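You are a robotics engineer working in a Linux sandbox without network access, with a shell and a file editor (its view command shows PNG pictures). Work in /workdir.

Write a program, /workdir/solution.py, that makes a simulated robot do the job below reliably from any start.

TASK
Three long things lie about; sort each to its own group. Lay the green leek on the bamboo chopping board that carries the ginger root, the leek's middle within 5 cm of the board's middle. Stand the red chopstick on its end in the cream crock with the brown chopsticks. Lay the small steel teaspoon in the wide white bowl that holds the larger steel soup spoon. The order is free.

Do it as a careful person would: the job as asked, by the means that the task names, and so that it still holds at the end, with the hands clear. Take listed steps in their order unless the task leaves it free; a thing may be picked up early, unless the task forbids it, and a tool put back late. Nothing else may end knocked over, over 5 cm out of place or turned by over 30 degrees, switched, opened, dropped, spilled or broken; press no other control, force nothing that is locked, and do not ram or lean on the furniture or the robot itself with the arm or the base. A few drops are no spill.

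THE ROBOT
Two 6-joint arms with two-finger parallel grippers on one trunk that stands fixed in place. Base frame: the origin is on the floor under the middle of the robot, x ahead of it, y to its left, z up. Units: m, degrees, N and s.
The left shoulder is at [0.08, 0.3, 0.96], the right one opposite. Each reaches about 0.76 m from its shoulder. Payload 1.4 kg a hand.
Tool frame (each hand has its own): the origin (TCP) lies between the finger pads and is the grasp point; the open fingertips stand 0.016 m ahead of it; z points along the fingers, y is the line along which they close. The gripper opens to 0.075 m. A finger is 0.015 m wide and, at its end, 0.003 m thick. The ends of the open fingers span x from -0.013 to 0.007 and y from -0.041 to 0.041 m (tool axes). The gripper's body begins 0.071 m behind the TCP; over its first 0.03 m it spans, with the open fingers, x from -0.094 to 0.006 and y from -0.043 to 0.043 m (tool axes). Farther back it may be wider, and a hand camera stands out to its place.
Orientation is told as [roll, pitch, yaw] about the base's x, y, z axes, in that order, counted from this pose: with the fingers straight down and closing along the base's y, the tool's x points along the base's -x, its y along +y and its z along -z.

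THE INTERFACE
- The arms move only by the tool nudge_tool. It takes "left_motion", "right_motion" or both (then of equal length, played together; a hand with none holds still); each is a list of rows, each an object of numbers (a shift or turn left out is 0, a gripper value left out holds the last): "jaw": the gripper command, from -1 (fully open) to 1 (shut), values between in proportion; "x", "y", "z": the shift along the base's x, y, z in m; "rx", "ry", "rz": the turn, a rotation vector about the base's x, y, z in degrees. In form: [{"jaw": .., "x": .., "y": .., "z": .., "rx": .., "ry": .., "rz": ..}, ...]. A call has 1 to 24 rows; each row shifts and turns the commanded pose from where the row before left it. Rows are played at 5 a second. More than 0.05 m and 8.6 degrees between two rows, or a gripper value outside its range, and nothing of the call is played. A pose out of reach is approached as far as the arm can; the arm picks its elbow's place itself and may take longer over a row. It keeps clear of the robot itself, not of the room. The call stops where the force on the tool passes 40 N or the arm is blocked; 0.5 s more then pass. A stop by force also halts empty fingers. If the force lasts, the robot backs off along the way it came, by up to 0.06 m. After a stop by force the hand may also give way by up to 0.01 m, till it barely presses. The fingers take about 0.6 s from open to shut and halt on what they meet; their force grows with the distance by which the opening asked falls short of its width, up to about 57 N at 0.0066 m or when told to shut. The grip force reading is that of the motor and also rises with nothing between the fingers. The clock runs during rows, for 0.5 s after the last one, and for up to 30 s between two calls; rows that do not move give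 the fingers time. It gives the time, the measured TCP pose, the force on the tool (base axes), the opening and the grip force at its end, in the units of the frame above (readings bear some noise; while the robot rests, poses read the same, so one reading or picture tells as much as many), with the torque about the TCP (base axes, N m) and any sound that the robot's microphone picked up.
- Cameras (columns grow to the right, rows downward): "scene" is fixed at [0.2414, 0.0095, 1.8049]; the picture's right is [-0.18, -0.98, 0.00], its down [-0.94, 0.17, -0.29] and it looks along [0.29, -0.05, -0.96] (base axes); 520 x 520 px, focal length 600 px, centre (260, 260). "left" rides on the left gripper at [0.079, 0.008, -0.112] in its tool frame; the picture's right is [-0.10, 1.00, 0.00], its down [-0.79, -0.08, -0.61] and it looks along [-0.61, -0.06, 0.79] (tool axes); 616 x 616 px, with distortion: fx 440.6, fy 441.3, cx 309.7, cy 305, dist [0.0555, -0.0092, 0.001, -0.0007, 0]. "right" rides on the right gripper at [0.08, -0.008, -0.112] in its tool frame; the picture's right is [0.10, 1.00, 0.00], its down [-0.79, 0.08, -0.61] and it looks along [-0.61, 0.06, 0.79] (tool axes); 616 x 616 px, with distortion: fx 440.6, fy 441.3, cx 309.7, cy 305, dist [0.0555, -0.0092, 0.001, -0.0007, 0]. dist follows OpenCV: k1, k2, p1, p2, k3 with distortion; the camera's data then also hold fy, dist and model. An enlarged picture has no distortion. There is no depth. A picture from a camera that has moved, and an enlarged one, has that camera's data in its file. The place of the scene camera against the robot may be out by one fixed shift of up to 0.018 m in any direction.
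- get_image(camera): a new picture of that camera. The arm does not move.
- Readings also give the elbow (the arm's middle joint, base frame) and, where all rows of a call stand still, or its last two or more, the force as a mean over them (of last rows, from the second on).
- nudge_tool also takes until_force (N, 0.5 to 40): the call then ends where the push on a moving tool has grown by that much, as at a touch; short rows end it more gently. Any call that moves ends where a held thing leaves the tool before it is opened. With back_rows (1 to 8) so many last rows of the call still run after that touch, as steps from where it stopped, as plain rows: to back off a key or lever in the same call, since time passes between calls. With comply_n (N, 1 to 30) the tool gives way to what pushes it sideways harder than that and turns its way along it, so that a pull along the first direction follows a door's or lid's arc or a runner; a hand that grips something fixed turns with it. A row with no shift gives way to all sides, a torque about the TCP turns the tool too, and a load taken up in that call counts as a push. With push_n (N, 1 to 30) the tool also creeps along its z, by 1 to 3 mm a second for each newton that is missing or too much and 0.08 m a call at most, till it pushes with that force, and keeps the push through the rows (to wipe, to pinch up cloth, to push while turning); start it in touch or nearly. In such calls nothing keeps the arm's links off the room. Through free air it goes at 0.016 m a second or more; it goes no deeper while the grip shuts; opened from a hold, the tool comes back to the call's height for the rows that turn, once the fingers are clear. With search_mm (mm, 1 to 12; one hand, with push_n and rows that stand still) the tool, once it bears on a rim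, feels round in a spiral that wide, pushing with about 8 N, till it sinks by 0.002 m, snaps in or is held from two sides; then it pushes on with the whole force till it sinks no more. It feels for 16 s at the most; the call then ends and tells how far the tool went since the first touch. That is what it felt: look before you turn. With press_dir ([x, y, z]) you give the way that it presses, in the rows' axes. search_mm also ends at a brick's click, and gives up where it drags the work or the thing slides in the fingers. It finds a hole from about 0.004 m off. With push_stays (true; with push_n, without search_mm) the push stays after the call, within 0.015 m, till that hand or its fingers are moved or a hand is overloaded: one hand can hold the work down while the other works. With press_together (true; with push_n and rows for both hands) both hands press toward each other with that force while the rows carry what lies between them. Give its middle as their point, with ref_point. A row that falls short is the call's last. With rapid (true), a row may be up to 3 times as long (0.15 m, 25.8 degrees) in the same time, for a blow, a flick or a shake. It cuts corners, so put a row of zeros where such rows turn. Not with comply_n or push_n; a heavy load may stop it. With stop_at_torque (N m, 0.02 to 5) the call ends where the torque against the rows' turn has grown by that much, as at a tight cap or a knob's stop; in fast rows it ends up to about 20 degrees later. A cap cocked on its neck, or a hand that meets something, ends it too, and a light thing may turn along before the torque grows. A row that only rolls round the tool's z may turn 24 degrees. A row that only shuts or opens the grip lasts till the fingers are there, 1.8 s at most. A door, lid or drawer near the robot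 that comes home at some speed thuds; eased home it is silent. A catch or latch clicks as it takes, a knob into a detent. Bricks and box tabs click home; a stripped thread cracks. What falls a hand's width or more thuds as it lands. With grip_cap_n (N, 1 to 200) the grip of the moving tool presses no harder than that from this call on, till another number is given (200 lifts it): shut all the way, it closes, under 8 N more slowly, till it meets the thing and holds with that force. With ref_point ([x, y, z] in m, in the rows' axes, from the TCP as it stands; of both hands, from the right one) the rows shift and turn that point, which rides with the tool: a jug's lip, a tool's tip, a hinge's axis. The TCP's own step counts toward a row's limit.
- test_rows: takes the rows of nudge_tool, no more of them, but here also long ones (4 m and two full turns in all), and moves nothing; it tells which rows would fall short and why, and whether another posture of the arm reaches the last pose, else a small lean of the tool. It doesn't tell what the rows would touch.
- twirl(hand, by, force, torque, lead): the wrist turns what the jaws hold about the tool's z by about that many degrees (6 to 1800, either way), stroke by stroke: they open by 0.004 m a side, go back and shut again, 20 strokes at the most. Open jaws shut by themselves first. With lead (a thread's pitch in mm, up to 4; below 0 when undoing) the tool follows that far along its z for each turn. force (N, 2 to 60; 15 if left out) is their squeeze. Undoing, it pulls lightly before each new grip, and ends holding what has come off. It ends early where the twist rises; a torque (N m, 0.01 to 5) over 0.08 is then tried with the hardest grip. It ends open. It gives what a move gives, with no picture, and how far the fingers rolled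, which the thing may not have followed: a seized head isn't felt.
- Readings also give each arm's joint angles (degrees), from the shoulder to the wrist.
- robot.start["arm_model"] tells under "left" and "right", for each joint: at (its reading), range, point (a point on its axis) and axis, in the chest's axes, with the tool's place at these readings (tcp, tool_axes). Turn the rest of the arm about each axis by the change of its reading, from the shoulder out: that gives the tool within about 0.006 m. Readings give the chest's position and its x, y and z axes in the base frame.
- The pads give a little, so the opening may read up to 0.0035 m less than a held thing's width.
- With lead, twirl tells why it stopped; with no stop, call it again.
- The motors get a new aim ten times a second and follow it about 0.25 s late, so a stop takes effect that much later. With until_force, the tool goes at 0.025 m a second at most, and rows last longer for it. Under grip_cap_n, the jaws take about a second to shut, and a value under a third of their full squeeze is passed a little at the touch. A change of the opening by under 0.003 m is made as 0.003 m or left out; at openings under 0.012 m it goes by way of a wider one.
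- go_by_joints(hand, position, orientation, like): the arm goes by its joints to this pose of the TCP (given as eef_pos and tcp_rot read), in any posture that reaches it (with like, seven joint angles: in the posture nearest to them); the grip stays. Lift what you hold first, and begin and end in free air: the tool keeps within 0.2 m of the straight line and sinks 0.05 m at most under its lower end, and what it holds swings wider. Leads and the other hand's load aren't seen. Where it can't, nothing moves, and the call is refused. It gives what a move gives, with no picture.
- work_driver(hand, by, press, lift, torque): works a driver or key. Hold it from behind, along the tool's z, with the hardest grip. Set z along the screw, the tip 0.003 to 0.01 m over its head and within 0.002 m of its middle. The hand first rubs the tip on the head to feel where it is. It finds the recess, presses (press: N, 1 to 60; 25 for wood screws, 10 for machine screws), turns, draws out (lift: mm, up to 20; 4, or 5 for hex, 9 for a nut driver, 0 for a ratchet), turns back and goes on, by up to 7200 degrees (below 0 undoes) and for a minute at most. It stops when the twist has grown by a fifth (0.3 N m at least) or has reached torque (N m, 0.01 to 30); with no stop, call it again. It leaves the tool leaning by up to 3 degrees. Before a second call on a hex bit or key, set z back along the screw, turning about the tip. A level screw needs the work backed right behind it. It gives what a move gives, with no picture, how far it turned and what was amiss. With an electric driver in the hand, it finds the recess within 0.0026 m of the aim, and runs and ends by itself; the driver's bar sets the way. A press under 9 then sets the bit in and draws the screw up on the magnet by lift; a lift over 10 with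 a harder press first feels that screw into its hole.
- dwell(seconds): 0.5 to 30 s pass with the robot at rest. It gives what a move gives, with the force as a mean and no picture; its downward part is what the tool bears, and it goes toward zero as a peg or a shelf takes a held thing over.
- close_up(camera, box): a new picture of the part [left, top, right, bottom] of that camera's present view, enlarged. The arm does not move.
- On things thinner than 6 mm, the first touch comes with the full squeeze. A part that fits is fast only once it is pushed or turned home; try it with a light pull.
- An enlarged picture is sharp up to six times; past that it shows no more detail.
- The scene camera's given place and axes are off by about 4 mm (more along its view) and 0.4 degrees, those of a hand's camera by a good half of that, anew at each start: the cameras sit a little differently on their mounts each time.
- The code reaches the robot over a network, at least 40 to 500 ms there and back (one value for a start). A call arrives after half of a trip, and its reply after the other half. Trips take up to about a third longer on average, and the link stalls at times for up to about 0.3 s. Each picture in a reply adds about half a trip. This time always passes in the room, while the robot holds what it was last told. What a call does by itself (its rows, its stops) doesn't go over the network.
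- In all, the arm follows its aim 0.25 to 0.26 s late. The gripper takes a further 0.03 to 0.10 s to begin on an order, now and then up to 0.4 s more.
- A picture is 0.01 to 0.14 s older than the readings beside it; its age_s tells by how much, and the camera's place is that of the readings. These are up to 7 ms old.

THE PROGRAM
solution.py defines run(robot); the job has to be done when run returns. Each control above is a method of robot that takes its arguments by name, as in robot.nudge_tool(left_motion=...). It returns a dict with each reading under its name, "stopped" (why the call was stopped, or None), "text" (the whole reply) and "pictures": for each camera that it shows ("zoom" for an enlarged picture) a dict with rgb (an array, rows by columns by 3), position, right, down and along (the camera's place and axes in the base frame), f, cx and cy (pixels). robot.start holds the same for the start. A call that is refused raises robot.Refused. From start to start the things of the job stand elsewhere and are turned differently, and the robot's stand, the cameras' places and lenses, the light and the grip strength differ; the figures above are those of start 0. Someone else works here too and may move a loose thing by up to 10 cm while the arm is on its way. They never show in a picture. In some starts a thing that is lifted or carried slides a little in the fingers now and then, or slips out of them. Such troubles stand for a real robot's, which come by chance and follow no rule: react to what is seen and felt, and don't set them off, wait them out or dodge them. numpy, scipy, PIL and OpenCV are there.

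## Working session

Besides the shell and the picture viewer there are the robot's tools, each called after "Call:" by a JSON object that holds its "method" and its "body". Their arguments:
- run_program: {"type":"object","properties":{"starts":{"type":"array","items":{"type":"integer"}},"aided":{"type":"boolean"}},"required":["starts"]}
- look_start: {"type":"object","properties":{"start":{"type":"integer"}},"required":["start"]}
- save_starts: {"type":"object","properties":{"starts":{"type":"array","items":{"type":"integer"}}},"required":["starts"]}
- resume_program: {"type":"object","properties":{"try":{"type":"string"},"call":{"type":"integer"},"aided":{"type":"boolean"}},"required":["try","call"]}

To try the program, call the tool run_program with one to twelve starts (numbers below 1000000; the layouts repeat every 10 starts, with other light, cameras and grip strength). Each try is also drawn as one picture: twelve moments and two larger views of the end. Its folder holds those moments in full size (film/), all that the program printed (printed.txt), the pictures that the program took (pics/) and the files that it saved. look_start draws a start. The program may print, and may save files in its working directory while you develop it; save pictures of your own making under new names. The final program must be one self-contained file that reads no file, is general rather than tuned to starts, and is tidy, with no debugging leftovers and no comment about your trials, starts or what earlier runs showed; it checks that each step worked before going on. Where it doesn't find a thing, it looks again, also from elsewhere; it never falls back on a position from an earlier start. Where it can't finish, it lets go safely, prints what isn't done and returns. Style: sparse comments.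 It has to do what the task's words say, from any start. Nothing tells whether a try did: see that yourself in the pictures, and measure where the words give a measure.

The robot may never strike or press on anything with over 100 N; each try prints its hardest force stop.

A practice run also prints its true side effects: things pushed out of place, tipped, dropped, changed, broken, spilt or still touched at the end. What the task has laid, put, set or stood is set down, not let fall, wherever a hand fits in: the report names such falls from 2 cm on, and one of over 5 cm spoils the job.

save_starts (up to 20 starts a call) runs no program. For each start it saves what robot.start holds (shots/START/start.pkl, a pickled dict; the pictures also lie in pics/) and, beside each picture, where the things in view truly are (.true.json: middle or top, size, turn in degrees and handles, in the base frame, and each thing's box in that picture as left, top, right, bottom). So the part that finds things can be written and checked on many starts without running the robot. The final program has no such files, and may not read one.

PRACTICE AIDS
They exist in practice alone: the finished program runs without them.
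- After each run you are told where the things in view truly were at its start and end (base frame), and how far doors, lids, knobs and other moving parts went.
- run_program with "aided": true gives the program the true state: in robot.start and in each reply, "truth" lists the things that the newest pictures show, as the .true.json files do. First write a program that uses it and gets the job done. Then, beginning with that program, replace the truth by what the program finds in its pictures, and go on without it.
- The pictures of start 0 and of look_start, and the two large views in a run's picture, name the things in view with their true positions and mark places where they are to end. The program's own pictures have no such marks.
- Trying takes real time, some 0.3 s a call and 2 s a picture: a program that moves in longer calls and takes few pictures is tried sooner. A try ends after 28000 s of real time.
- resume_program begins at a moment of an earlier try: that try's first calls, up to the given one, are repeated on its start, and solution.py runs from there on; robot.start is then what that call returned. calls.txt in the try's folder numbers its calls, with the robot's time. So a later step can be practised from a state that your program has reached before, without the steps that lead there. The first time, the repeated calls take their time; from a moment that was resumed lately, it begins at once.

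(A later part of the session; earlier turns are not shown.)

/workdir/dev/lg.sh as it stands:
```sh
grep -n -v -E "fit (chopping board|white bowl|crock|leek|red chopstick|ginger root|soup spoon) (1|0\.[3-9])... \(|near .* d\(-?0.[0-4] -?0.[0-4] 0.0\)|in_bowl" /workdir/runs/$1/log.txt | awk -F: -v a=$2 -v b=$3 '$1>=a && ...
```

Call:
{"method": "run_program", "body": {"starts": [15,16,17,18,19,20,21,22,23,24,25,26], "aided": true}}

```text
start 15: the program ran to its end; ended at 366 s after 170 calls; force stops 0; side effects: none; picture: runs/010_start15/film.png
truly, at the start (base frame, m): leek middle [0.561, 0.136, 0.829], turned -90.0 degrees; bamboo chopping board middle [0.454, 0.195, 0.809], turned -90.0 degrees; bamboo chopstick middle [0.495, -0.01, 0.803], turned 0.0 degrees; crock top [0.67, -0.04, 0.81], turned -90.0 degrees; teaspoon middle [0.402, -0.081, 0.807], turned -176.0 degrees; noodle bowl middle [0.42, -0.22, 0.842], turned -90.0 degrees; ginger root middle [0.37, 0.32, 0.829], turned -90.0 degrees; soup spoon middle [0.396, -0.223, 0.889], turned -91.0 degrees; small rice bowl middle [0.627, 0.251, 0.828], turned -110.0 degrees; piece of raw pork middle [0.631, 0.252, 0.824]; top drawer middle [0.518, -0.272, 0.678], slid to 0.0 (shut 0.0, open 0.475); tomato middle [0.606, -0.363, 0.826]; lettuce leaf middle [0.53, 0.533, 0.714], turned 138.0 degrees; kitchen scale tare button middle [0.628, -0.286, 0.819], slid to -0.0 (shut 0.0, open 0.002); tomato middle [0.602, -0.462, 0.826]; lettuce leaf middle [0.541, 0.542, 0.684], turned -43.0 degrees
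truly, at the end (base frame, m): leek middle [0.457, 0.19, 0.829], turned -92.0 degrees; bamboo chopping board middle [0.454, 0.195, 0.809], turned -90.0 degrees; bamboo chopstick middle [0.632, -0.051, 0.927], turned -159.0 degrees; crock top [0.67, -0.04, 0.81], turned -90.0 degrees; teaspoon middle [0.432, -0.245, 0.847], turned 110.0 degrees; noodle bowl middle [0.42, -0.22, 0.842], turned -90.0 degrees; ginger root middle [0.37, 0.32, 0.829], turned -90.0 degrees; soup spoon middle [0.396, -0.223, 0.889], turned -91.0 degrees; garlic bulb middle [0.585, -0.535, 0.826], turned -70.0 degrees; lettuce leaf middle [0.53, 0.533, 0.714], turned 138.0 degrees; tomato middle [0.602, -0.462, 0.826]; lettuce leaf middle [0.541, 0.542, 0.684], turned -43.0 degrees
truly, parts that move: top drawer slides from 0 (shut) to 475 (open) mm: 0 at the start, 0 to 0 on the way, 0 at the end; kitchen scale tare button slides from 0 (shut) to 2 (open) mm: -0 at the start, -0 to -0 on the way, -0 at the end
the crock is not where it was

start 16: the program ran to its end; ended at 304 s after 152 calls; force stops 0; side effects: none; picture: runs/010_start16/film.png
truly, at the start (base frame, m): leek middle [0.561, 0.136, 0.829], turned -90.0 degrees; bamboo chopping board middle [0.454, 0.195, 0.809], turned -90.0 degrees; bamboo chopstick middle [0.495, -0.01, 0.803], turned 0.0 degrees; crock top [0.67, -0.04, 0.81], turned -90.0 degrees; teaspoon middle [0.36, -0.056, 0.807], turned -10.0 degrees; noodle bowl middle [0.42, -0.22, 0.842], turned -90.0 degrees; ginger root middle [0.37, 0.32, 0.829], turned -90.0 degrees; soup spoon middle [0.396, -0.223, 0.889], turned -91.0 degrees; small rice bowl middle [0.627, 0.251, 0.828], turned -110.0 degrees; piece of raw pork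 middle [0.631, 0.252, 0.824]; top drawer middle [0.518, -0.272, 0.678], slid to 0.0 (shut 0.0, open 0.475); tomato middle [0.606, -0.363, 0.826]; lettuce leaf middle [0.53, 0.533, 0.714], turned 138.0 degrees; kitchen scale tare button middle [0.628, -0.286, 0.819], slid to -0.0 (shut 0.0, open 0.002); tomato middle [0.602, -0.462, 0.826]; lettuce leaf middle [0.541, 0.542, 0.684], turned -43.0 degrees
truly, at the end (base frame, m): leek middle [0.455, 0.196, 0.829], turned -90.0 degrees; bamboo chopping board middle [0.454, 0.195, 0.809], turned -90.0 degrees; bamboo chopstick middle [0.633, -0.052, 0.927], turned -160.0 degrees; crock top [0.67, -0.04, 0.81], turned -90.0 degrees; teaspoon middle [0.44, -0.197, 0.848], turned -112.0 degrees; noodle bowl middle [0.42, -0.22, 0.842], turned -90.0 degrees; ginger root middle [0.37, 0.32, 0.829], turned -90.0 degrees; soup spoon middle [0.396, -0.223, 0.889], turned -91.0 degrees; garlic bulb middle [0.585, -0.535, 0.826], turned -70.0 degrees; tomato middle [0.602, -0.462, 0.826]
truly, parts that move: top drawer slides from 0 (shut) to 475 (open) mm: 0 at the start, 0 to 0 on the way, 0 at the end; kitchen scale tare button slides from 0 (shut) to 2 (open) mm: -0 at the start, -0 to -0 on the way, -0 at the end

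start 17: the program ran to its end; ended at 366 s after 178 calls; force stops 0; side effects: none; picture: runs/010_start17/film.png
truly, at the start (base frame, m): leek middle [0.561, 0.086, 0.829], turned -90.0 degrees; bamboo chopping board middle [0.454, 0.145, 0.809], turned -90.0 degrees; bamboo chopstick middle [0.495, -0.06, 0.803], turned 0.0 degrees; crock top [0.67, -0.09, 0.81], turned -90.0 degrees; teaspoon middle [0.401, -0.146, 0.807], turned 180.0 degrees; noodle bowl middle [0.42, -0.27, 0.842], turned -90.0 degrees; ginger root middle [0.37, 0.27, 0.829], turned -90.0 degrees; soup spoon middle [0.396, -0.273, 0.889], turned -91.0 degrees; small rice bowl middle [0.627, 0.201, 0.828], turned -110.0 degrees; piece of raw pork middle [0.631, 0.202, 0.824]; lettuce leaf middle [0.53, 0.483, 0.714], turned 138.0 degrees; top drawer middle [0.518, -0.322, 0.678], slid to 0.0 (shut 0.0, open 0.475); lettuce leaf middle [0.541, 0.492, 0.684], turned -43.0 degrees; lettuce leaf middle [0.564, 0.517, 0.714], turned -43.0 degrees; lettuce leaf middle [0.604, 0.48, 0.698], turned 47.0 degrees; yellow draining basket middle [0.565, 0.517, 0.689], turned -43.0 degrees
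truly, at the end (base frame, m): leek middle [0.458, 0.143, 0.829], turned -90.0 degrees; bamboo chopping board middle [0.454, 0.146, 0.809], turned -90.0 degrees; bamboo chopstick middle [0.631, -0.1, 0.928], turned -170.0 degrees; crock top [0.67, -0.09, 0.81], turned -90.0 degrees; teaspoon middle [0.419, -0.242, 0.847], turned -92.0 degrees; noodle bowl middle [0.42, -0.27, 0.842], turned -90.0 degrees; soup spoon middle [0.396, -0.273, 0.889], turned -91.0 degrees; ginger root middle [0.37, 0.27, 0.829], turned -90.0 degrees; garlic bulb middle [0.585, -0.585, 0.826], turned -70.0 degrees; lettuce leaf middle [0.53, 0.483, 0.714], turned 138.0 degrees; lettuce leaf middle [0.525, 0.553, 0.698], turned 47.0 degrees; tomato middle [0.602, -0.512, 0.826]; lettuce leaf middle [0.564, 0.517, 0.714], turned -43.0 degrees
truly, parts that move: top drawer slides from 0 (shut) to 475 (open) mm: 0 at the start, 0 to 0 on the way, 0 at the end; kitchen scale tare button slides from 0 (shut) to 2 (open) mm: -0 at the start, -0 to -0 on the way, -0 at the end
the teaspoon slipped out of the fingers

start 18: the program ran to its end; ended at 434 s after 174 calls; force stops 0; side effects: none; picture: runs/010_start18/film.png
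truly, at the start (base frame, m): leek middle [0.561, 0.186, 0.829], turned -90.0 degrees; bamboo chopping board middle [0.454, 0.245, 0.809], turned -90.0 degrees; bamboo chopstick middle [0.495, 0.04, 0.803], turned 0.0 degrees; crock top [0.67, 0.01, 0.81], turned -90.0 degrees; teaspoon middle [0.342, -0.027, 0.807], turned 163.0 degrees; noodle bowl middle [0.42, -0.17, 0.842], turned -90.0 degrees; ginger root middle [0.37, 0.37, 0.829], turned -90.0 degrees; soup spoon middle [0.396, -0.173, 0.889], turned -91.0 degrees; small rice bowl middle [0.627, 0.301, 0.828], turned -110.0 degrees; piece of raw pork middle [0.631, 0.302, 0.824]; tomato middle [0.606, -0.313, 0.826]; top drawer middle [0.518, -0.222, 0.678], slid to 0.0 (shut 0.0, open 0.475); tomato middle [0.602, -0.412, 0.826]; kitchen scale tare button middle [0.628, -0.236, 0.819], slid to -0.0 (shut 0.0, open 0.002); lettuce leaf middle [0.53, 0.583, 0.714], turned 138.0 degrees; large soup bowl middle [0.759, 0.226, 0.855], turned 60.0 degrees
truly, at the end (base frame, m): leek middle [0.457, 0.242, 0.829], turned -89.0 degrees; bamboo chopping board middle [0.454, 0.246, 0.809], turned -90.0 degrees; bamboo chopstick middle [0.634, -0.006, 0.928], turned -155.0 degrees; crock top [0.67, 0.01, 0.81], turned -90.0 degrees; teaspoon middle [0.436, -0.174, 0.859], turned 89.0 degrees; noodle bowl middle [0.42, -0.17, 0.842], turned -90.0 degrees; ginger root middle [0.37, 0.37, 0.829], turned -90.0 degrees; soup spoon middle [0.396, -0.173, 0.889], turned -91.0 degrees; garlic bulb middle [0.585, -0.485, 0.826], turned -70.0 degrees; lettuce leaf middle [0.53, 0.583, 0.714], turned 138.0 degrees
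truly, parts that move: top drawer slides from 0 (shut) to 475 (open) mm: 0 at the start, 0 to 0 on the way, 0 at the end; kitchen scale tare button slides from 0 (shut) to 2 (open) mm: -0 at the start, -0 to -0 on the way, -0 at the end; second drawer slides from 0 (shut) to 475 (open) mm: 0 at the start, 0 to 0 on the way, 0 at the end
the leek slipped out of the fingers

start 19: the program ran to its end; ended at 1023 s after 392 calls; force stops 0; side effects: none; picture: runs/010_start19/film.png
truly, at the start (base frame, m): leek middle [0.611, 0.136, 0.829], turned -90.0 degrees; bamboo chopping board middle [0.504, 0.195, 0.809], turned -90.0 degrees; bamboo chopstick middle [0.545, -0.01, 0.803], turned 0.0 degrees; teaspoon middle [0.476, -0.082, 0.807], turned -6.0 degrees; noodle bowl middle [0.47, -0.22, 0.842], turned -90.0 degrees; ginger root middle [0.42, 0.32, 0.829], turned -90.0 degrees; soup spoon middle [0.446, -0.223, 0.889], turned -91.0 degrees; scrap of leek skin middle [0.34, 0.173, 0.801], turned -85.0 degrees; small rice bowl middle [0.677, 0.251, 0.828], turned -110.0 degrees; piece of raw pork middle [0.681, 0.252, 0.824]; top drawer middle [0.568, -0.272, 0.678], slid to 0.0 (shut 0.0, open 0.475); lettuce leaf middle [0.58, 0.533, 0.714], turned 138.0 degrees; tomato middle [0.656, -0.363, 0.826]; lettuce leaf middle [0.591, 0.542, 0.684], turned -43.0 degrees; kitchen scale tare button middle [0.678, -0.286, 0.819], slid to -0.0 (shut 0.0, open 0.002); lettuce leaf middle [0.614, 0.567, 0.714], turned -43.0 degrees
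truly, at the end (base frame, m): leek middle [0.51, 0.193, 0.829], turned -91.0 degrees; bamboo chopping board middle [0.504, 0.195, 0.809], turned -90.0 degrees; bamboo chopstick middle [0.687, -0.061, 0.928], turned -149.0 degrees; crock top [0.72, -0.04, 0.81], turned -90.0 degrees; teaspoon middle [0.511, -0.153, 0.807], turned -13.0 degrees; noodle bowl middle [0.47, -0.22, 0.842], turned -90.0 degrees; ginger root middle [0.42, 0.32, 0.829], turned -90.0 degrees; soup spoon middle [0.446, -0.223, 0.889], turned -91.0 degrees; garlic bulb middle [0.635, -0.535, 0.826], turned -70.0 degrees
truly, parts that move: top drawer slides from 0 (shut) to 475 (open) mm: 0 at the start, 0 to 0 on the way, 0 at the end; kitchen scale tare button slides from 0 (shut) to 2 (open) mm: -0 at the start, -0 to -0 on the way, -0 at the end; salt jar lid turns from 0 (shut) to 85 (open) degrees: -0 at the start, -0 to -0 on the way, -0 at the end
the teaspoon is not where it was
no way to take the teaspoon to the bowl
cannot find the teaspoon
no way to take the teaspoon to the bowl
the leek slipped out of the fingers
cannot find the teaspoon
cannot find the teaspoon
cannot find the teaspoon
cannot find the teaspoon
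Not done: the teaspoon is not in the bowl

start 20: the program ran to its end; ended at 311 s after 158 calls; force stops 0; side effects: none; picture: runs/010_start20/film.png
truly, at the start (base frame, m): leek middle [0.611, 0.136, 0.829], turned -90.0 degrees; bamboo chopping board middle [0.504, 0.195, 0.809], turned -90.0 degrees; bamboo chopstick middle [0.545, -0.01, 0.803], turned 0.0 degrees; crock top [0.72, -0.04, 0.81], turned -90.0 degrees; teaspoon middle [0.475, -0.069, 0.807], turned -155.0 degrees; noodle bowl middle [0.47, -0.22, 0.842], turned -90.0 degrees; ginger root middle [0.42, 0.32, 0.829], turned -90.0 degrees; soup spoon middle [0.446, -0.223, 0.889], turned -91.0 degrees; small rice bowl middle [0.677, 0.251, 0.828], turned -110.0 degrees; piece of raw pork middle [0.681, 0.252, 0.824]; top drawer middle [0.568, -0.272, 0.678], slid to 0.0 (shut 0.0, open 0.475); lettuce leaf middle [0.58, 0.533, 0.714], turned 138.0 degrees; tomato middle [0.656, -0.363, 0.826]; lettuce leaf middle [0.591, 0.542, 0.684], turned -43.0 degrees; kitchen scale tare button middle [0.678, -0.286, 0.819], slid to -0.0 (shut 0.0, open 0.002); lettuce leaf middle [0.614, 0.567, 0.714], turned -43.0 degrees
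truly, at the end (base frame, m): leek middle [0.505, 0.196, 0.829], turned -91.0 degrees; bamboo chopping board middle [0.504, 0.195, 0.809], turned -90.0 degrees; bamboo chopstick middle [0.683, -0.053, 0.927], turned -162.0 degrees; crock top [0.72, -0.04, 0.81], turned -90.0 degrees; teaspoon middle [0.483, -0.195, 0.847], turned -109.0 degrees; noodle bowl middle [0.47, -0.22, 0.842], turned -90.0 degrees; ginger root middle [0.42, 0.32, 0.829], turned -90.0 degrees; soup spoon middle [0.446, -0.223, 0.889], turned -91.0 degrees; lettuce leaf middle [0.58, 0.533, 0.714], turned 138.0 degrees; garlic bulb middle [0.635, -0.535, 0.826], turned -70.0 degrees
truly, parts that move: top drawer slides from 0 (shut) to 475 (open) mm: 0 at the start, 0 to 0 on the way, 0 at the end; kitchen scale tare button slides from 0 (shut) to 2 (open) mm: -0 at the start, -0 to -0 on the way, -0 at the end

start 21: the program ran to its end; ended at 309 s after 149 calls; force stops 0; side effects: none; picture: runs/010_start21/film.png
truly, at the start (base frame, m): leek middle [0.561, 0.186, 0.829], turned -90.0 degrees; bamboo chopping board middle [0.454, 0.245, 0.809], turned -90.0 degrees; bamboo chopstick middle [0.495, 0.04, 0.803], turned 0.0 degrees; crock top [0.67, 0.01, 0.81], turned -90.0 degrees; teaspoon middle [0.398, -0.006, 0.807], turned 8.0 degrees; noodle bowl middle [0.42, -0.17, 0.842], turned -90.0 degrees; ginger root middle [0.37, 0.37, 0.829], turned -90.0 degrees; soup spoon middle [0.396, -0.173, 0.889], turned -91.0 degrees; small rice bowl middle [0.627, 0.301, 0.828], turned -110.0 degrees; piece of raw pork middle [0.631, 0.302, 0.824]; tomato middle [0.606, -0.313, 0.826]; top drawer middle [0.518, -0.222, 0.678], slid to 0.0 (shut 0.0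, open 0.475); tomato middle [0.602, -0.412, 0.826]; kitchen scale tare button middle [0.628, -0.236, 0.819], slid to -0.0 (shut 0.0, open 0.002); garlic bulb middle [0.585, -0.485, 0.826], turned -70.0 degrees; lettuce leaf middle [0.53, 0.583, 0.714], turned 138.0 degrees
truly, at the end (base frame, m): leek middle [0.456, 0.245, 0.829], turned -91.0 degrees; bamboo chopping board middle [0.454, 0.245, 0.809], turned -90.0 degrees; bamboo chopstick middle [0.633, 0.024, 0.928], turned 154.0 degrees; crock top [0.67, 0.01, 0.81], turned -90.0 degrees; teaspoon middle [0.422, -0.142, 0.847], turned -88.0 degrees; noodle bowl middle [0.42, -0.17, 0.842], turned -90.0 degrees; ginger root middle [0.37, 0.37, 0.829], turned -90.0 degrees; soup spoon middle [0.396, -0.173, 0.889], turned -91.0 degrees; garlic bulb middle [0.585, -0.485, 0.826], turned -70.0 degrees; lettuce leaf middle [0.53, 0.583, 0.714], turned 138.0 degrees; tomato middle [0.602, -0.412, 0.826]; lettuce leaf middle [0.525, 0.653, 0.698], turned 47.0 degrees; lettuce leaf middle [0.541, 0.592, 0.684], turned -43.0 degrees; lettuce leaf middle [0.564, 0.617, 0.714], turned -43.0 degrees
truly, parts that move: top drawer slides from 0 (shut) to 475 (open) mm: 0 at the start, 0 to 0 on the way, 0 at the end; kitchen scale tare button slides from 0 (shut) to 2 (open) mm: -0 at the start, -0 to -0 on the way, -0 at the end; oil jug lid turns from 0 (shut) to 85 (open) degrees: -0 at the start, -0 to -0 on the way, -0 at the end

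start 22: the program ran to its end; ended at 317 s after 156 calls; force stops 0; side effects: none; picture: runs/010_start22/film.png
truly, at the start (base frame, m): leek middle [0.611, 0.136, 0.829], turned -90.0 degrees; bamboo chopping board middle [0.504, 0.195, 0.809], turned -90.0 degrees; bamboo chopstick middle [0.545, -0.01, 0.803], turned 0.0 degrees; crock top [0.72, -0.04, 0.81], turned -90.0 degrees; teaspoon middle [0.466, -0.074, 0.807], turned 15.0 degrees; noodle bowl middle [0.47, -0.22, 0.842], turned -90.0 degrees; ginger root middle [0.42, 0.32, 0.829], turned -90.0 degrees; soup spoon middle [0.446, -0.223, 0.889], turned -91.0 degrees; small rice bowl middle [0.677, 0.251, 0.828], turned -110.0 degrees; piece of raw pork middle [0.681, 0.252, 0.824]; top drawer middle [0.568, -0.272, 0.678], slid to 0.0 (shut 0.0, open 0.475); lettuce leaf middle [0.58, 0.533, 0.714], turned 138.0 degrees; tomato middle [0.656, -0.363, 0.826]; lettuce leaf middle [0.591, 0.542, 0.684], turned -43.0 degrees; kitchen scale tare button middle [0.678, -0.286, 0.819], slid to -0.0 (shut 0.0, open 0.002); lettuce leaf middle [0.614, 0.567, 0.714], turned -43.0 degrees
truly, at the end (base frame, m): leek middle [0.505, 0.195, 0.829], turned -91.0 degrees; bamboo chopping board middle [0.504, 0.196, 0.809], turned -90.0 degrees; bamboo chopstick middle [0.684, -0.055, 0.928], turned -155.0 degrees; crock top [0.72, -0.04, 0.81], turned -90.0 degrees; teaspoon middle [0.491, -0.215, 0.861], turned 109.0 degrees; noodle bowl middle [0.47, -0.22, 0.842], turned -90.0 degrees; ginger root middle [0.42, 0.32, 0.829], turned -90.0 degrees; soup spoon middle [0.446, -0.223, 0.889], turned -91.0 degrees
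truly, parts that move: top drawer slides from 0 (shut) to 475 (open) mm: 0 at the start, 0 to 0 on the way, 0 at the end; kitchen scale tare button slides from 0 (shut) to 2 (open) mm: -0 at the start, -0 to -0 on the way, -0 at the end

start 23: the program ran to its end; ended at 401 s after 182 calls; force stops 0; side effects: none; picture: runs/010_start23/film.png
truly, at the start (base frame, m): leek middle [0.611, 0.186, 0.829], turned -90.0 degrees; bamboo chopping board middle [0.504, 0.245, 0.809], turned -90.0 degrees; bamboo chopstick middle [0.545, 0.04, 0.803], turned 0.0 degrees; crock top [0.72, 0.01, 0.81], turned -90.0 degrees; teaspoon middle [0.431, -0.021, 0.807], turned 23.0 degrees; noodle bowl middle [0.47, -0.17, 0.842], turned -90.0 degrees; ginger root middle [0.42, 0.37, 0.829], turned -90.0 degrees; scrap of leek skin middle [0.34, 0.223, 0.801], turned -85.0 degrees; soup spoon middle [0.446, -0.173, 0.889], turned -91.0 degrees; small rice bowl middle [0.677, 0.301, 0.828], turned -110.0 degrees; piece of raw pork middle [0.681, 0.302, 0.824]; top drawer middle [0.568, -0.222, 0.678], slid to 0.0 (shut 0.0, open 0.475); tomato middle [0.656, -0.313, 0.826]; tomato middle [0.652, -0.412, 0.826]; lettuce leaf middle [0.58, 0.583, 0.714], turned 138.0 degrees; garlic bulb middle [0.635, -0.485, 0.826], turned -70.0 degrees
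truly, at the end (base frame, m): leek middle [0.508, 0.245, 0.829], turned -90.0 degrees; bamboo chopping board middle [0.504, 0.245, 0.809], turned -90.0 degrees; bamboo chopstick middle [0.684, 0.025, 0.927], turned 159.0 degrees; crock top [0.72, 0.01, 0.81], turned -90.0 degrees; teaspoon middle [0.494, -0.166, 0.863], turned 101.0 degrees; noodle bowl middle [0.47, -0.17, 0.842], turned -90.0 degrees; ginger root middle [0.42, 0.37, 0.829], turned -90.0 degrees; scrap of leek skin middle [0.34, 0.223, 0.801], turned -85.0 degrees; soup spoon middle [0.446, -0.173, 0.889], turned -91.0 degrees
truly, parts that move: top drawer slides from 0 (shut) to 475 (open) mm: 0 at the start, 0 to 0 on the way, 0 at the end; kitchen scale tare button slides from 0 (shut) to 2 (open) mm: -0 at the start, -0 to -0 on the way, -0 at the end; salt jar lid turns from 0 (shut) to 85 (open) degrees: -0 at the start, -0 to -0 on the way, -0 at the end; oil jug lid turns from 0 (shut) to 85 (open) degrees: -0 at the start, -0 to -0 on the way, -0 at the end
the crock is not where it was

start 24: the program ran to its end; ended at 951 s after 425 calls; force stops 0; side effects: none; picture: runs/010_start24/film.png
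truly, at the start (base frame, m): leek middle [0.524, 0.078, 0.829], turned -91.0 degrees; bamboo chopping board middle [0.418, 0.139, 0.809], turned -91.0 degrees; bamboo chopstick middle [0.495, -0.06, 0.803], turned 0.0 degrees; crock top [0.67, -0.09, 0.81], turned -90.0 degrees; teaspoon middle [0.354, -0.123, 0.807], turned 12.0 degrees; noodle bowl middle [0.42, -0.27, 0.842], turned -90.0 degrees; ginger root middle [0.337, 0.265, 0.829], turned -91.0 degrees; soup spoon middle [0.396, -0.273, 0.889], turned -91.0 degrees; small rice bowl middle [0.627, 0.201, 0.828], turned -110.0 degrees; piece of raw pork middle [0.631, 0.202, 0.824]; lettuce leaf middle [0.53, 0.483, 0.714], turned 138.0 degrees; top drawer middle [0.518, -0.322, 0.678], slid to 0.0 (shut 0.0, open 0.475); lettuce leaf middle [0.541, 0.492, 0.684], turned -43.0 degrees; lettuce leaf middle [0.564, 0.517, 0.714], turned -43.0 degrees; lettuce leaf middle [0.604, 0.48, 0.698], turned 47.0 degrees; yellow draining basket middle [0.565, 0.517, 0.689], turned -43.0 degrees
truly, at the end (base frame, m): leek middle [0.418, 0.139, 0.828], turned -90.0 degrees; bamboo chopping board middle [0.418, 0.139, 0.809], turned -91.0 degrees; bamboo chopstick middle [0.636, -0.101, 0.921], turned 18.0 degrees; crock top [0.67, -0.09, 0.81], turned -90.0 degrees; teaspoon middle [0.438, -0.244, 0.848], turned -103.0 degrees; noodle bowl middle [0.42, -0.27, 0.842], turned -90.0 degrees; soup spoon middle [0.396, -0.273, 0.889], turned -91.0 degrees; ginger root middle [0.337, 0.265, 0.829], turned -91.0 degrees; garlic bulb middle [0.585, -0.585, 0.826], turned -70.0 degrees; tomato middle [0.602, -0.512, 0.826]; tomato middle [0.606, -0.413, 0.826]
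truly, parts that move: top drawer slides from 0 (shut) to 475 (open) mm: 0 at the start, 0 to 0 on the way, 0 at the end; kitchen scale tare button slides from 0 (shut) to 2 (open) mm: -0 at the start, -0 to -0 on the way, -0 at the end; second drawer slides from 0 (shut) to 475 (open) mm: 0 at the start, 0 to 0 on the way, 0 at the end
the teaspoon is not where it was
the fingers missed the teaspoon
the fingers missed the teaspoon
the fingers missed the teaspoon
the fingers missed the teaspoon
the fingers missed the teaspoon
no way to take the red chopstick
no way to take the red chopstick
no way to take the red chopstick
Not done: the red chopstick does not stand in the crock

start 25: the program ran to its end; ended at 324 s after 212 calls; force stops 0; side effects: none; picture: runs/010_start25/film.png
truly, at the start (base frame, m): leek middle [0.561, 0.136, 0.829], turned -90.0 degrees; bamboo chopping board middle [0.454, 0.195, 0.809], turned -90.0 degrees; bamboo chopstick middle [0.495, -0.01, 0.803], turned 0.0 degrees; teaspoon middle [0.402, -0.081, 0.807], turned -176.0 degrees; noodle bowl middle [0.42, -0.22, 0.842], turned -90.0 degrees; ginger root middle [0.37, 0.32, 0.829], turned -90.0 degrees; soup spoon middle [0.396, -0.223, 0.889], turned -91.0 degrees; small rice bowl middle [0.627, 0.251, 0.828], turned -110.0 degrees; piece of raw pork middle [0.631, 0.252, 0.824]; top drawer middle [0.518, -0.272, 0.678], slid to 0.0 (shut 0.0, open 0.475); tomato middle [0.606, -0.363, 0.826]; lettuce leaf middle [0.53, 0.533, 0.714], turned 138.0 degrees; kitchen scale tare button middle [0.628, -0.286, 0.819], slid to -0.0 (shut 0.0, open 0.002); tomato middle [0.602, -0.462, 0.826]; lettuce leaf middle [0.541, 0.542, 0.684], turned -43.0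 degrees; lettuce leaf middle [0.564, 0.567, 0.714], turned -43.0 degrees
truly, at the end (base frame, m): leek middle [0.561, 0.136, 0.829], turned -90.0 degrees; bamboo chopping board middle [0.454, 0.195, 0.809], turned -90.0 degrees; bamboo chopstick middle [0.495, -0.01, 0.803], turned 0.0 degrees; teaspoon middle [0.431, -0.246, 0.847], turned 107.0 degrees; noodle bowl middle [0.42, -0.22, 0.842], turned -90.0 degrees; ginger root middle [0.37, 0.32, 0.829], turned -90.0 degrees; soup spoon middle [0.396, -0.223, 0.889], turned -91.0 degrees; garlic bulb middle [0.585, -0.535, 0.826], turned -70.0 degrees; tomato middle [0.602, -0.462, 0.826]; tomato middle [0.606, -0.363, 0.826]
truly, parts that move: top drawer slides from 0 (shut) to 475 (open) mm: 0 at the start, 0 to 0 on the way, 0 at the end; kitchen scale tare button slides from 0 (shut) to 2 (open) mm: -0 at the start, -0 to -0 on the way, -0 at the end; second drawer slides from 0 (shut) to 475 (open) mm: 0 at the start, 0 to 0 on the way, 0 at the end
no way to take the red chopstick
no way to take the red chopstick
no way to take the red chopstick
no way to take the red chopstick
no way to take the leek to the board
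no way to take the leek to the board
no way to take the leek to the board
no way to take the leek to the board
no way to take the red chopstick
no way to take the red chopstick
no way to take the red chopstick
no way to take the red chopstick
no way to take the leek to the board
no way to take the leek to the board
no way to take the leek to the board
no way to take the leek to the board
Not done: the red chopstick does not stand in the crock
Not done: the leek does not lie in the middle of the board

start 26: the program ran to its end; ended at 308 s after 153 calls; force stops 0; side effects: none; picture: runs/010_start26/film.png
truly, at the start (base frame, m): leek middle [0.561, 0.136, 0.829], turned -90.0 degrees; bamboo chopping board middle [0.454, 0.195, 0.809], turned -90.0 degrees; bamboo chopstick middle [0.495, -0.01, 0.803], turned 0.0 degrees; crock top [0.67, -0.04, 0.81], turned -90.0 degrees; teaspoon middle [0.36, -0.056, 0.807], turned -10.0 degrees; noodle bowl middle [0.42, -0.22, 0.842], turned -90.0 degrees; ginger root middle [0.37, 0.32, 0.829], turned -90.0 degrees; soup spoon middle [0.396, -0.223, 0.889], turned -91.0 degrees; small rice bowl middle [0.627, 0.251, 0.828], turned -110.0 degrees; piece of raw pork middle [0.631, 0.252, 0.824]; top drawer middle [0.518, -0.272, 0.678], slid to 0.0 (shut 0.0, open 0.475); tomato middle [0.606, -0.363, 0.826]; lettuce leaf middle [0.53, 0.533, 0.714], turned 138.0 degrees; kitchen scale tare button middle [0.628, -0.286, 0.819], slid to -0.0 (shut 0.0, open 0.002); tomato middle [0.602, -0.462, 0.826]; lettuce leaf middle [0.541, 0.542, 0.684], turned -43.0 degrees
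truly, at the end (base frame, m): leek middle [0.458, 0.19, 0.829], turned -92.0 degrees; bamboo chopping board middle [0.454, 0.195, 0.809], turned -90.0 degrees; bamboo chopstick middle [0.632, -0.052, 0.928], turned -157.0 degrees; crock top [0.67, -0.04, 0.81], turned -90.0 degrees; teaspoon middle [0.425, -0.193, 0.847], turned -96.0 degrees; noodle bowl middle [0.42, -0.22, 0.842], turned -90.0 degrees; ginger root middle [0.37, 0.32, 0.829], turned -90.0 degrees; soup spoon middle [0.396, -0.223, 0.889], turned -91.0 degrees; garlic bulb middle [0.585, -0.535, 0.826], turned -70.0 degrees; lettuce leaf middle [0.53, 0.533, 0.714], turned 138.0 degrees; tomato middle [0.602, -0.462, 0.826]; lettuce leaf middle [0.525, 0.603, 0.698], turned 47.0 degrees; lettuce leaf middle [0.564, 0.567, 0.714], turned -43.0 degrees; lettuce leaf middle [0.541, 0.542, 0.684], turned -43.0 degrees
truly, parts that move: top drawer slides from 0 (shut) to 475 (open) mm: 0 at the start, 0 to 0 on the way, 0 at the end; kitchen scale tare button slides from 0 (shut) to 2 (open) mm: -0 at the start, -0 to -0 on the way, -0 at the end
```

```bash
cd /workdir/dev && sh lg.sh 010_start25 1 110
```

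```text
survey 
  #1 t2 l n7 d(1 -0 56) -> (398.0 298.1 935.4) F[0, 0, -2] w75.0 g0  miss(0.5 -0.9 0.1)
  #2 t4 r n7 d(1 0 55) -> (305.3 -300.3 935.0) F[1, 0, -2] w75.0 g0  miss(-0.6 0.0 0.5)
  #3 t8 l n14 d(-180 248 61) -> (219.7 548.8 1000.8) F[3, 2, 1] w75.0 g0  miss(-0.3 -1.2 0.8)
  #4 t11 r n13 d(-86 -251 59) -> (218.8 -550.6 998.3) F[-2, 4, -2] w75.0 g0  miss(-1.2 -0.6 -1.7)
  #5 pic scene TRUE leek [561, 136, 829] y-90.0 t0; ing board [454, 195, 809] y-90.0 t0; chopstick [495, -10, 803] y0.0 t0; teaspoon [402, -81, 807] y-176.0 t0; odle bowl [420, -220, 842] y-90.0 t0; nger root [370, 320, 
    fit chopping board 0.77 (426.7 186.8 818.0) h-91.3 p0.0 r0
    fit white bowl 0.91 (410.6 -233.1 885.0) h0.0 p0.0 r0
    fit crock 0.44 (661.9 -51.1 933.0) h0.0 p0.0 r0
    fit leek 0.99 (552.5 124.4 829.0) h-89.3 p0.0 r0
    fit red chopstick 0.80 (485.0 -22.2 803.0) h0.2 p0.0 r0
    fit ginger root 0.53 (367.0 305.2 829.0) h-91.3 p0.0 r0
    fit soup spoon 0.65 (386.7 -238.9 888.0) h-90.0 p0.0 r0
    fit teaspoon 0.68 (392.6 -91.8 807.0) h-174.8 p0.0 r0
  #15 t32 l n16 d(102 -249 9) -> (320.2 299.1 1010.6) F[6, 1, 3] w75.0 g0  miss(0.2 -0.9 0.6)
  #16 pic left TRUE rice bowl [627, 251, 828] y-110.0 t0
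    look left fixes1 (311.6 293.3 1012.4) h-26 t15 l1
  #17 t37 l n11 d(49 -194 -7) -> (368.9 105.8 1006.1) F[-2, 4, -4] w75.0 g0  miss(0.9 0.8 -2.1)
  #18 pic left 
    look left fixes2 (361.5 99.7 1006.9) h-15 t15 l1
  #19 t43 l n21 d(-143 450 -4) -> (226.8 555.0 999.2) F[2, 3, 1] w75.0 g0  miss(-1.2 -1.2 0.7)
  #20 t47 r n16 d(99 253 13) -> (320.7 -299.9 1011.7) F[3, -1, 1] w75.0 g0  miss(0.7 0.1 1.7)
  #21 pic right 
    look right fixes1 (308.3 -312.3 1014.1) h25 t17 l0
  #22 t52 r n12 d(54 212 -8) -> (371.9 -85.8 1006.0) F[-4, -4, -2] w75.0 g0  miss(-0.9 1.3 0.4)
  #23 pic right 
    look right fixes2 (360.6 -97.2 1007.6) h15 t14 l-0
  #24 t59 r n21 d(-139 -449 -5) -> (234.0 -535.3 996.6) F[3, -4, 2] w75.0 g0  miss(-0.2 0.2 -2.2)
sort_teaspoon 
pick right teaspoon
  #25 t62 r n3 d(0 0 0) jaw0.36 -> (234.2 -534.9 996.5) F[1, -1, 0] w23.9 g0 
  #26 t66 r n15 d(186 170 -15) -> (417.2 -363.5 984.5) F[-4, 0, -1] w23.9 g0 
  #27 t70 r n15 d(2 302 -77) -> (419.1 -64.6 910.3) F[-4, -4, -1] w23.9 g0  miss(-1.8 -2.1 1.4)
  #28 pic right 
    look right fixes3 (409.3 -76.6 910.0) h7 t12 l-9
    fit teaspoon near 0.91 d(5.5 0.9 0.0) h-0.4 p0.0 r0
  #29 t74 r n9 d(-1 -11 -63) -> (422.4 -69.5 851.6) F[0, 0, 1] w23.9 g0  miss(1.1 3.1 1.9)
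  #30 pic right 
    look right fixes4 (411.8 -80.4 851.0) h7 t12 l-9
  #31 t78 r n6 d(0 -8 -24) -> (422.4 -77.8 828.3) F[0, 0, 2] w23.9 g0  miss(-0.4 -0.2 0.8)
  #32 t80 r n7 d(0 -1 -15) -> (422.4 -78.9 819.9) F[-2, -1, 5] w23.9 g0  miss(-0.5 0.0 6.7)
  #33 t82 r n4 d(0 0 0) jaw1.00 -> (424.0 -76.1 818.5) F[-4, -2, 4] w6.3 g47 
  #34 pic right TRUE teaspoon [402, -80, 807] y-176.0 t1
    look right fixes5 (413.5 -86.7 817.9) h7 t12 l-8
    hold (-23.2 0.0 -6.6) h180.0 p-12.3 r0
lift right 
  #35 t87 r n12 d(6 9 106) -> (424.7 -73.9 903.0) F[0, 0, -3] w6.3 g46  miss(0.8 1.3 -4.9)
  #36 t92 r n19 d(22 -176 39) -> (448.1 -245.7 953.7) F[-3, 1, 0] w6.3 g47  miss(-0.7 0.4 -2.4)
  #37 pic right TRUE teaspoon [443, -226, 935] y99.0 t21
    look right fixes6 (437.9 -255.7 954.6) h-79 t28 l-0 load (434.6 -238.7 937.8) h100.5 p15.9 r0
    fit white bowl near 0.74 d(0.3 -0.7 0.0) h0.0 p0.0 r0
set_down right
  #38 t97 r n9 d(-1 -3 -66) -> (449.3 -249.8 889.1) F[0, 0, 1] w6.3 g47  miss(0.9 -1.0 1.0)
  #39 t99 r n7 d(-1 3 -13) -> (448.3 -248.7 877.8) F[1, -1, 3] w6.3 g47  miss(-0.1 0.1 1.6)
  #40 t101 r n3 d(0 0 0) jaw0.41 -> (447.2 -248.9 876.6) F[-2, -1, 2] w22.3 g0 
    released at (433.3 -241.2 859.8) h100.3 p16.0 r0
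survey 
  #41 t103 r n8 d(4 1 90) -> (449.1 -248.4 954.9) F[1, 0, -2] w22.3 g0  miss(0.5 0.4 -0.4)
  #42 t107 r n16 d(-219 -286 39) -> (231.7 -535.5 1002.1) F[1, -2, 0] w22.3 g0  miss(-2.2 1.2 3.5)
  #43 pic scene TRUE teaspoon [431, -246, 847] y107.0 t35
    fit chopping board 0.77 (426.7 186.8 818.0) h-91.3 p0.0 r0
    fit white bowl 0.91 (410.7 -232.9 885.0) h0.0 p0.0 r0
    fit crock 0.43 (661.9 -51.0 933.0) h0.0 p0.0 r0
    fit leek 0.99 (552.5 124.5 829.0) h-89.3 p0.0 r0
    fit red chopstick 0.80 (485.0 -22.4 803.0) h0.2 p0.0 r0
    fit ginger root 0.53 (367.0 305.2 829.0) h-91.3 p0.0 r0
    fit soup spoon 0.61 (386.4 -239.1 888.0) h-89.6 p0.0 r0
sort_chopstick 
draw_chopstick 
PRINT no way to take the red chopstick
survey 
  #53 pic scene 
    fit chopping board 0.77 (426.7 186.8 818.0) h-91.3 p0.0 r0
    fit white bowl 0.91 (410.6 -233.1 885.0) h0.0 p0.0 r0
    fit crock 0.44 (661.9 -51.0 933.0) h0.0 p0.0 r0
    fit leek 0.99 (552.5 124.4 829.0) h-89.3 p0.0 r0
    fit red chopstick 0.80 (485.0 -22.2 803.0) h0.1 p0.0 r0
    fit ginger root 0.53 (367.0 305.2 829.0) h-91.3 p0.0 r0
    fit soup spoon 0.61 (386.3 -238.7 888.0) h-89.4 p0.0 r0
sort_chopstick 
draw_chopstick 
PRINT no way to take the red chopstick
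survey 
  #63 pic scene 
    fit chopping board 0.77 (426.7 186.9 818.0) h-91.3 p0.0 r0
    fit white bowl 0.91 (410.7 -232.9 885.0) h0.0 p0.0 r0
    fit crock 0.44 (661.9 -51.0 933.0) h0.0 p0.0 r0
    fit leek 0.99 (552.5 124.4 829.0) h-89.3 p0.0 r0
    fit red chopstick 0.80 (485.0 -22.4 803.0) h0.3 p0.0 r0
    fit ginger root 0.53 (365.4 306.5 829.0) h-91.3 p0.0 r0
    fit soup spoon 0.61 (386.4 -238.8 888.0) h-89.5 p0.0 r0
sort_chopstick 
draw_chopstick 
PRINT no way to take the red chopstick
survey 
```

```bash
cd /workdir/dev && sh lg.sh 010_start24 28 120; grep -n -E "TRUE|PRINT|released" ../runs/010_start24/log.txt | cut -c1-200
```

```text
    look right fixes1 (307.2 -306.3 1011.5) h27 t16 l-2
  #22 t54 r n12 d(54 204 -6) -> (372.3 -94.6 1005.2) F[-3, -3, -2] w75.1 g0  miss(-0.9 0.3 -0.8)
  #23 pic right 
    look right fixes2 (360.5 -95.7 1005.9) h15 t15 l-0
  #24 t61 r n21 d(-136 -448 -5) -> (237.9 -542.9 997.6) F[2, -3, 2] w75.1 g0  miss(-0.2 -1.6 -0.9)
sort_teaspoon 
pick right teaspoon
  #25 t65 r n3 d(0 0 0) jaw0.36 -> (237.7 -543.1 997.6) F[2, -2, 0] w24.3 g0 
  #26 t70 r n20 d(94 430 -92) -> (330.1 -112.6 909.8) F[-2, -2, -1] w24.3 g0  miss(1.2 1.1 1.4)
  #27 pic right 
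    look right fixes3 (318.9 -113.8 908.1) h12 t0 l-9
    fit teaspoon near 0.74 d(3.3 0.8 0.0) h-0.2 p0.0 r0
  #28 t74 r n9 d(-3 -14 -62) -> (328.4 -122.6 849.7) F[0, 2, 1] w24.3 g0  miss(-1.2 -0.2 -0.1)
  #29 pic right TRUE teaspoon [350, -182, 807] y7.0 t0
    look right fixes4 (316.5 -122.8 847.8) h12 t-0 l-9
    fit teaspoon near 0.26 FAIL d(7.3 4.2 0.0) h1.8 p0.0 r0
PRINT the teaspoon is not where it was
survey 
  #30 t78 r n7 d(-1 13 69) -> (327.2 -114.4 908.4) F[1, 0, -2] w24.3 g0  miss(-1.2 0.1 -0.8)
  #31 t83 r n20 d(-91 -427 81) -> (237.7 -539.0 1000.0) F[0, 1, 1] w24.3 g0  miss(-0.4 0.7 0.9)
  #32 pic scene 
    fit chopping board 0.81 (410.1 139.0 818.0) h89.0 p0.0 r0
    fit white bowl 0.86 (408.8 -274.8 885.0) h0.0 p0.0 r0
    fit crock 0.38 (661.3 -93.6 933.0) h0.0 p0.0 r0
    fit leek 0.99 (513.6 77.1 829.0) h-90.5 p0.0 r0
    fit red chopstick 0.73 (483.0 -64.0 803.0) h180.0 p0.0 r0
    fit ginger root 0.57 (332.2 257.9 829.0) h89.0 p0.0 r0
    fit soup spoon 0.64 (382.6 -280.4 888.0) h-91.8 p0.0 r0
    fit teaspoon 0.80 (337.7 -185.5 807.0) h7.5 p0.0 r0
sort_teaspoon 
pick right teaspoon
  #42 t104 r n3 d(0 0 0) jaw0.36 -> (236.9 -538.8 998.8) F[1, 1, 0] w24.3 g0 
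  #43 t108 r n17 d(77 383 -91) -> (313.6 -155.6 905.8) F[1, 0, 1] w24.3 g0  miss(-0.4 0.1 -2.5)
  #44 pic right 
    look right fixes5 (301.2 -157.5 908.5) h20 t33 l-22
    fit teaspoon near 0.54 d(1.2 -1.0 0.0) h-3.0 p0.0 r0
  #45 t113 r n9 d(4 -19 -58) -> (317.4 -173.2 848.7) F[0, 1, 2] w24.3 g0  miss(0.5 -0.5 0.2)
  #46 pic right 
    look right fixes6 (304.8 -174.7 850.7) h18 t34 l-22
    fit teaspoon near 0.57 d(6.8 -0.3 0.0) h0.4 p0.0 r0
  #47 t117 r n6 d(-0 -7 -23) -> (318.1 -181.7 826.7) F[0, 2, 1] w24.3 g0  miss(-0.1 -0.1 0.3)
  #48 t119 r n7 d(-0 -3 -16) -> (318.8 -182.5 820.8) F[-1, 2, 1] w24.3 g0 !! right hand out of reach, approached as far as the arm can: row 4 (row 4: the arm would meet the robot's body; short by 0.005 m and 0.0 degrees)
  #49 t121 r n4 d(0 0 0) jaw1.00 -> (317.9 -182.4 819.0) F[0, 1, 2] w0.0 g28 
  #50 t123 r n3 d(0 0 0) jaw0.36 -> (318.0 -182.8 819.3) F[-1, 1, 0] w24.0 g0 
PRINT the fingers missed the teaspoon
survey 
  #51 t126 r n9 d(-1 32 106) -> (314.9 -152.6 917.9) F[1, -1, -3] w24.0 g0  miss(0.5 2.1 10.3)
  #52 t130 r n18 d(-77 -390 78) -> (240.0 -540.6 1002.4) F[-1, 2, -3] w24.0 g0  miss(1.8 -0.9 3.5)
  #53 pic scene TRUE teaspoon [350, -181, 807] y7.0 t13
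    fit chopping board 0.81 (410.1 139.3 818.0) h89.0 p0.0 r0
    fit white bowl 0.87 (408.8 -274.7 885.0) h0.0 p0.0 r0
    fit crock 0.38 (661.3 -93.6 933.0) h0.0 p0.0 r0
    fit leek 0.99 (513.6 77.1 829.0) h-90.5 p0.0 r0
    fit red chopstick 0.73 (483.0 -64.0 803.0) h180.0 p0.0 r0
    fit ginger root 0.57 (332.2 258.0 829.0) h89.0 p0.0 r0
    fit soup spoon 0.64 (382.7 -280.6 888.0) h-91.8 p0.0 r0
    fit teaspoon 0.77 (338.5 -184.1 807.0) h8.3 p0.0 r0
sort_teaspoon 
pick right teaspoon
  #63 t155 r n3 d(0 0 0) jaw0.36 -> (239.9 -541.1 1002.6) F[0, 2, 1] w24.0 g0 
  #64 t160 r n18 d(74 386 -93) -> (314.4 -154.7 910.9) F[1, -1, 2] w24.0 g0  miss(-0.5 -1.0 3.2)
  #65 pic right 
    look right fixes7 (301.8 -156.9 913.6) h21 t34 l-22
  #66 t164 r n9 d(0 -21 -61) -> (314.8 -176.0 850.1) F[-1, 0, 2] w24.0 g0 
  #67 t166 r n5 d(4 3 0) -> (314.8 -175.3 846.3) F[-3, -3, 1] w24.0 g0  miss(-2.8 -1.7 -1.9)
  #68 pic right 
    look right fixes8 (302.5 -177.6 848.7) h21 t34 l-22
    fit teaspoon near 0.61 d(0.7 0.2 0.0) h-0.1 p0.0 r0
  #69 t170 r n6 d(-1 -6 -22) -> (318.0 -179.3 828.3) F[0, 2, 1] w24.0 g0 
  #70 t172 r n5 d(0 -0 -2) -> (318.3 -179.7 826.9) F[-1, 2, 2] w24.0 g0  miss(-0.1 -0.3 0.5)
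  #71 t174 r n7 d(-0 -3 -16) -> (318.3 -180.8 820.4) F[-1, 1, 2] w24.0 g0 !! right hand out of reach, approached as far as the arm can: row 4 (row 4: the arm would meet the robot's body; short by 0.005 m and 0.0 degrees)
  #72 t176 r n4 d(0 0 0) jaw1.00 -> (318.4 -181.2 819.2) F[0, 1, 1] w0.0 g34 
  #73 t178 r n3 d(0 0 0) jaw0.36 -> (318.5 -180.2 819.1) F[0, 0, 1] w24.0 g0 
PRINT the fingers missed the teaspoon
survey 
  #74 t180 r n9 d(4 36 106) -> (320.3 -146.7 918.0) F[1, -1, -3] w24.0 g0  miss(5.4 7.0 10.5)
  #75 t185 r n18 d(-78 -400 73) -> (242.7 -544.9 995.8) F[-2, 5, -3] w24.0 g0  miss(4.2 -5.4 -3.2)
  #76 pic scene 
    fit chopping board 0.81 (410.1 138.9 818.0) h89.0 p0.0 r0
    fit white bowl 0.87 (408.8 -274.7 885.0) h0.0 p0.0 r0
    fit crock 0.38 (661.3 -93.6 933.0) h0.0 p0.0 r0
    fit leek 0.99 (513.6 77.1 829.0) h-90.5 p0.0 r0
    fit red chopstick 0.73 (483.0 -64.0 803.0) h180.0 p0.0 r0
6:  #5 pic scene TRUE leek [524, 78, 829] y-91.0 t0; ing board [418, 139, 809] y-91.0 t0; chopstick [495, -60, 803] y0.0 t0; teaspoon [354, -123, 807] y12.0 t0; odle bowl [420, -270, 842] y-90.0 t0; o
20:  #16 pic left TRUE rice bowl [627, 201, 828] y-110.0 t0
41:  #29 pic right TRUE teaspoon [350, -182, 807] y7.0 t0
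44:PRINT the teaspoon is not where it was
76:PRINT the fingers missed the teaspoon
80:  #53 pic scene TRUE teaspoon [350, -181, 807] y7.0 t13
110:PRINT the fingers missed the teaspoon
145:PRINT the fingers missed the teaspoon
180:  #121 pic right TRUE chopstick [495, -63, 804] y0.0 t12
191:  #129 pic scene TRUE leek [443, 65, 829] y-110.0 t0; chopstick [374, -62, 803] y0.0 t0
223:  #151 pic right TRUE chopstick [374, -61, 803] y1.0 t0
234:  #159 pic scene TRUE leek [483, 64, 829] y-79.0 t0; chopstick [514, -115, 803] y-39.0 t0
265:  #180 pic right TRUE chopstick [514, -117, 804] y-41.0 t0
276:  #188 pic scene TRUE leek [465, 28, 829] y-84.0 t0; chopstick [475, -164, 803] y-39.0 t0
308:  #210 pic right TRUE chopstick [475, -164, 803] y-39.0 t8
319:  #218 pic scene TRUE leek [497, 32, 827] y-58.0 t180; chopstick [569, -232, 803] y-78.0 t0
357:  #243 pic scene TRUE leek [418, 139, 861] y-90.0 t179
364:    released at (410.8 138.2 828.8) h-90.9 p-0.4 r-0
369:  #250 pic scene TRUE leek [418, 139, 828] y-90.0 t178
401:PRINT the fingers missed the teaspoon
437:PRINT the fingers missed the teaspoon
441:  #300 pic scene TRUE teaspoon [351, -181, 807] y9.0 t13
472:  #322 pic right TRUE teaspoon [351, -178, 807] y12.0 t11
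482:  #328 pic right TRUE teaspoon [455, -248, 922] y-97.0 t31
491:    released at (434.1 -258.1 860.4) h-100.0 p24.3 r0
495:  #336 pic scene TRUE teaspoon [438, -244, 848] y-103.0 t36
528:  #360 pic right TRUE chopstick [567, -233, 804] y-80.0 t11
536:  #363 pic left TRUE chopstick [566, -232, 842] y-79.0 t10
543:  #368 pic left TRUE chopstick [573, -124, 1066] y12.0 t97
549:  #371 pic left TRUE chopstick [642, -98, 1077] y19.0 t99
562:    released at (635.0 -104.1 936.3) h-162.9 p-82.1 r-179
565:  #382 pic left TRUE chopstick [636, -101, 921] y18.0 t113; chopstick [702, -67, 928] y35.0 t79
572:  #386 pic scene TRUE chopstick [636, -101, 921] y18.0 t113
585:PRINT no way to take the red chopstick
600:PRINT no way to take the red chopstick
615:PRINT no way to take the red chopstick
628:PRINT Not done: the red chopstick does not stand in the crock
```

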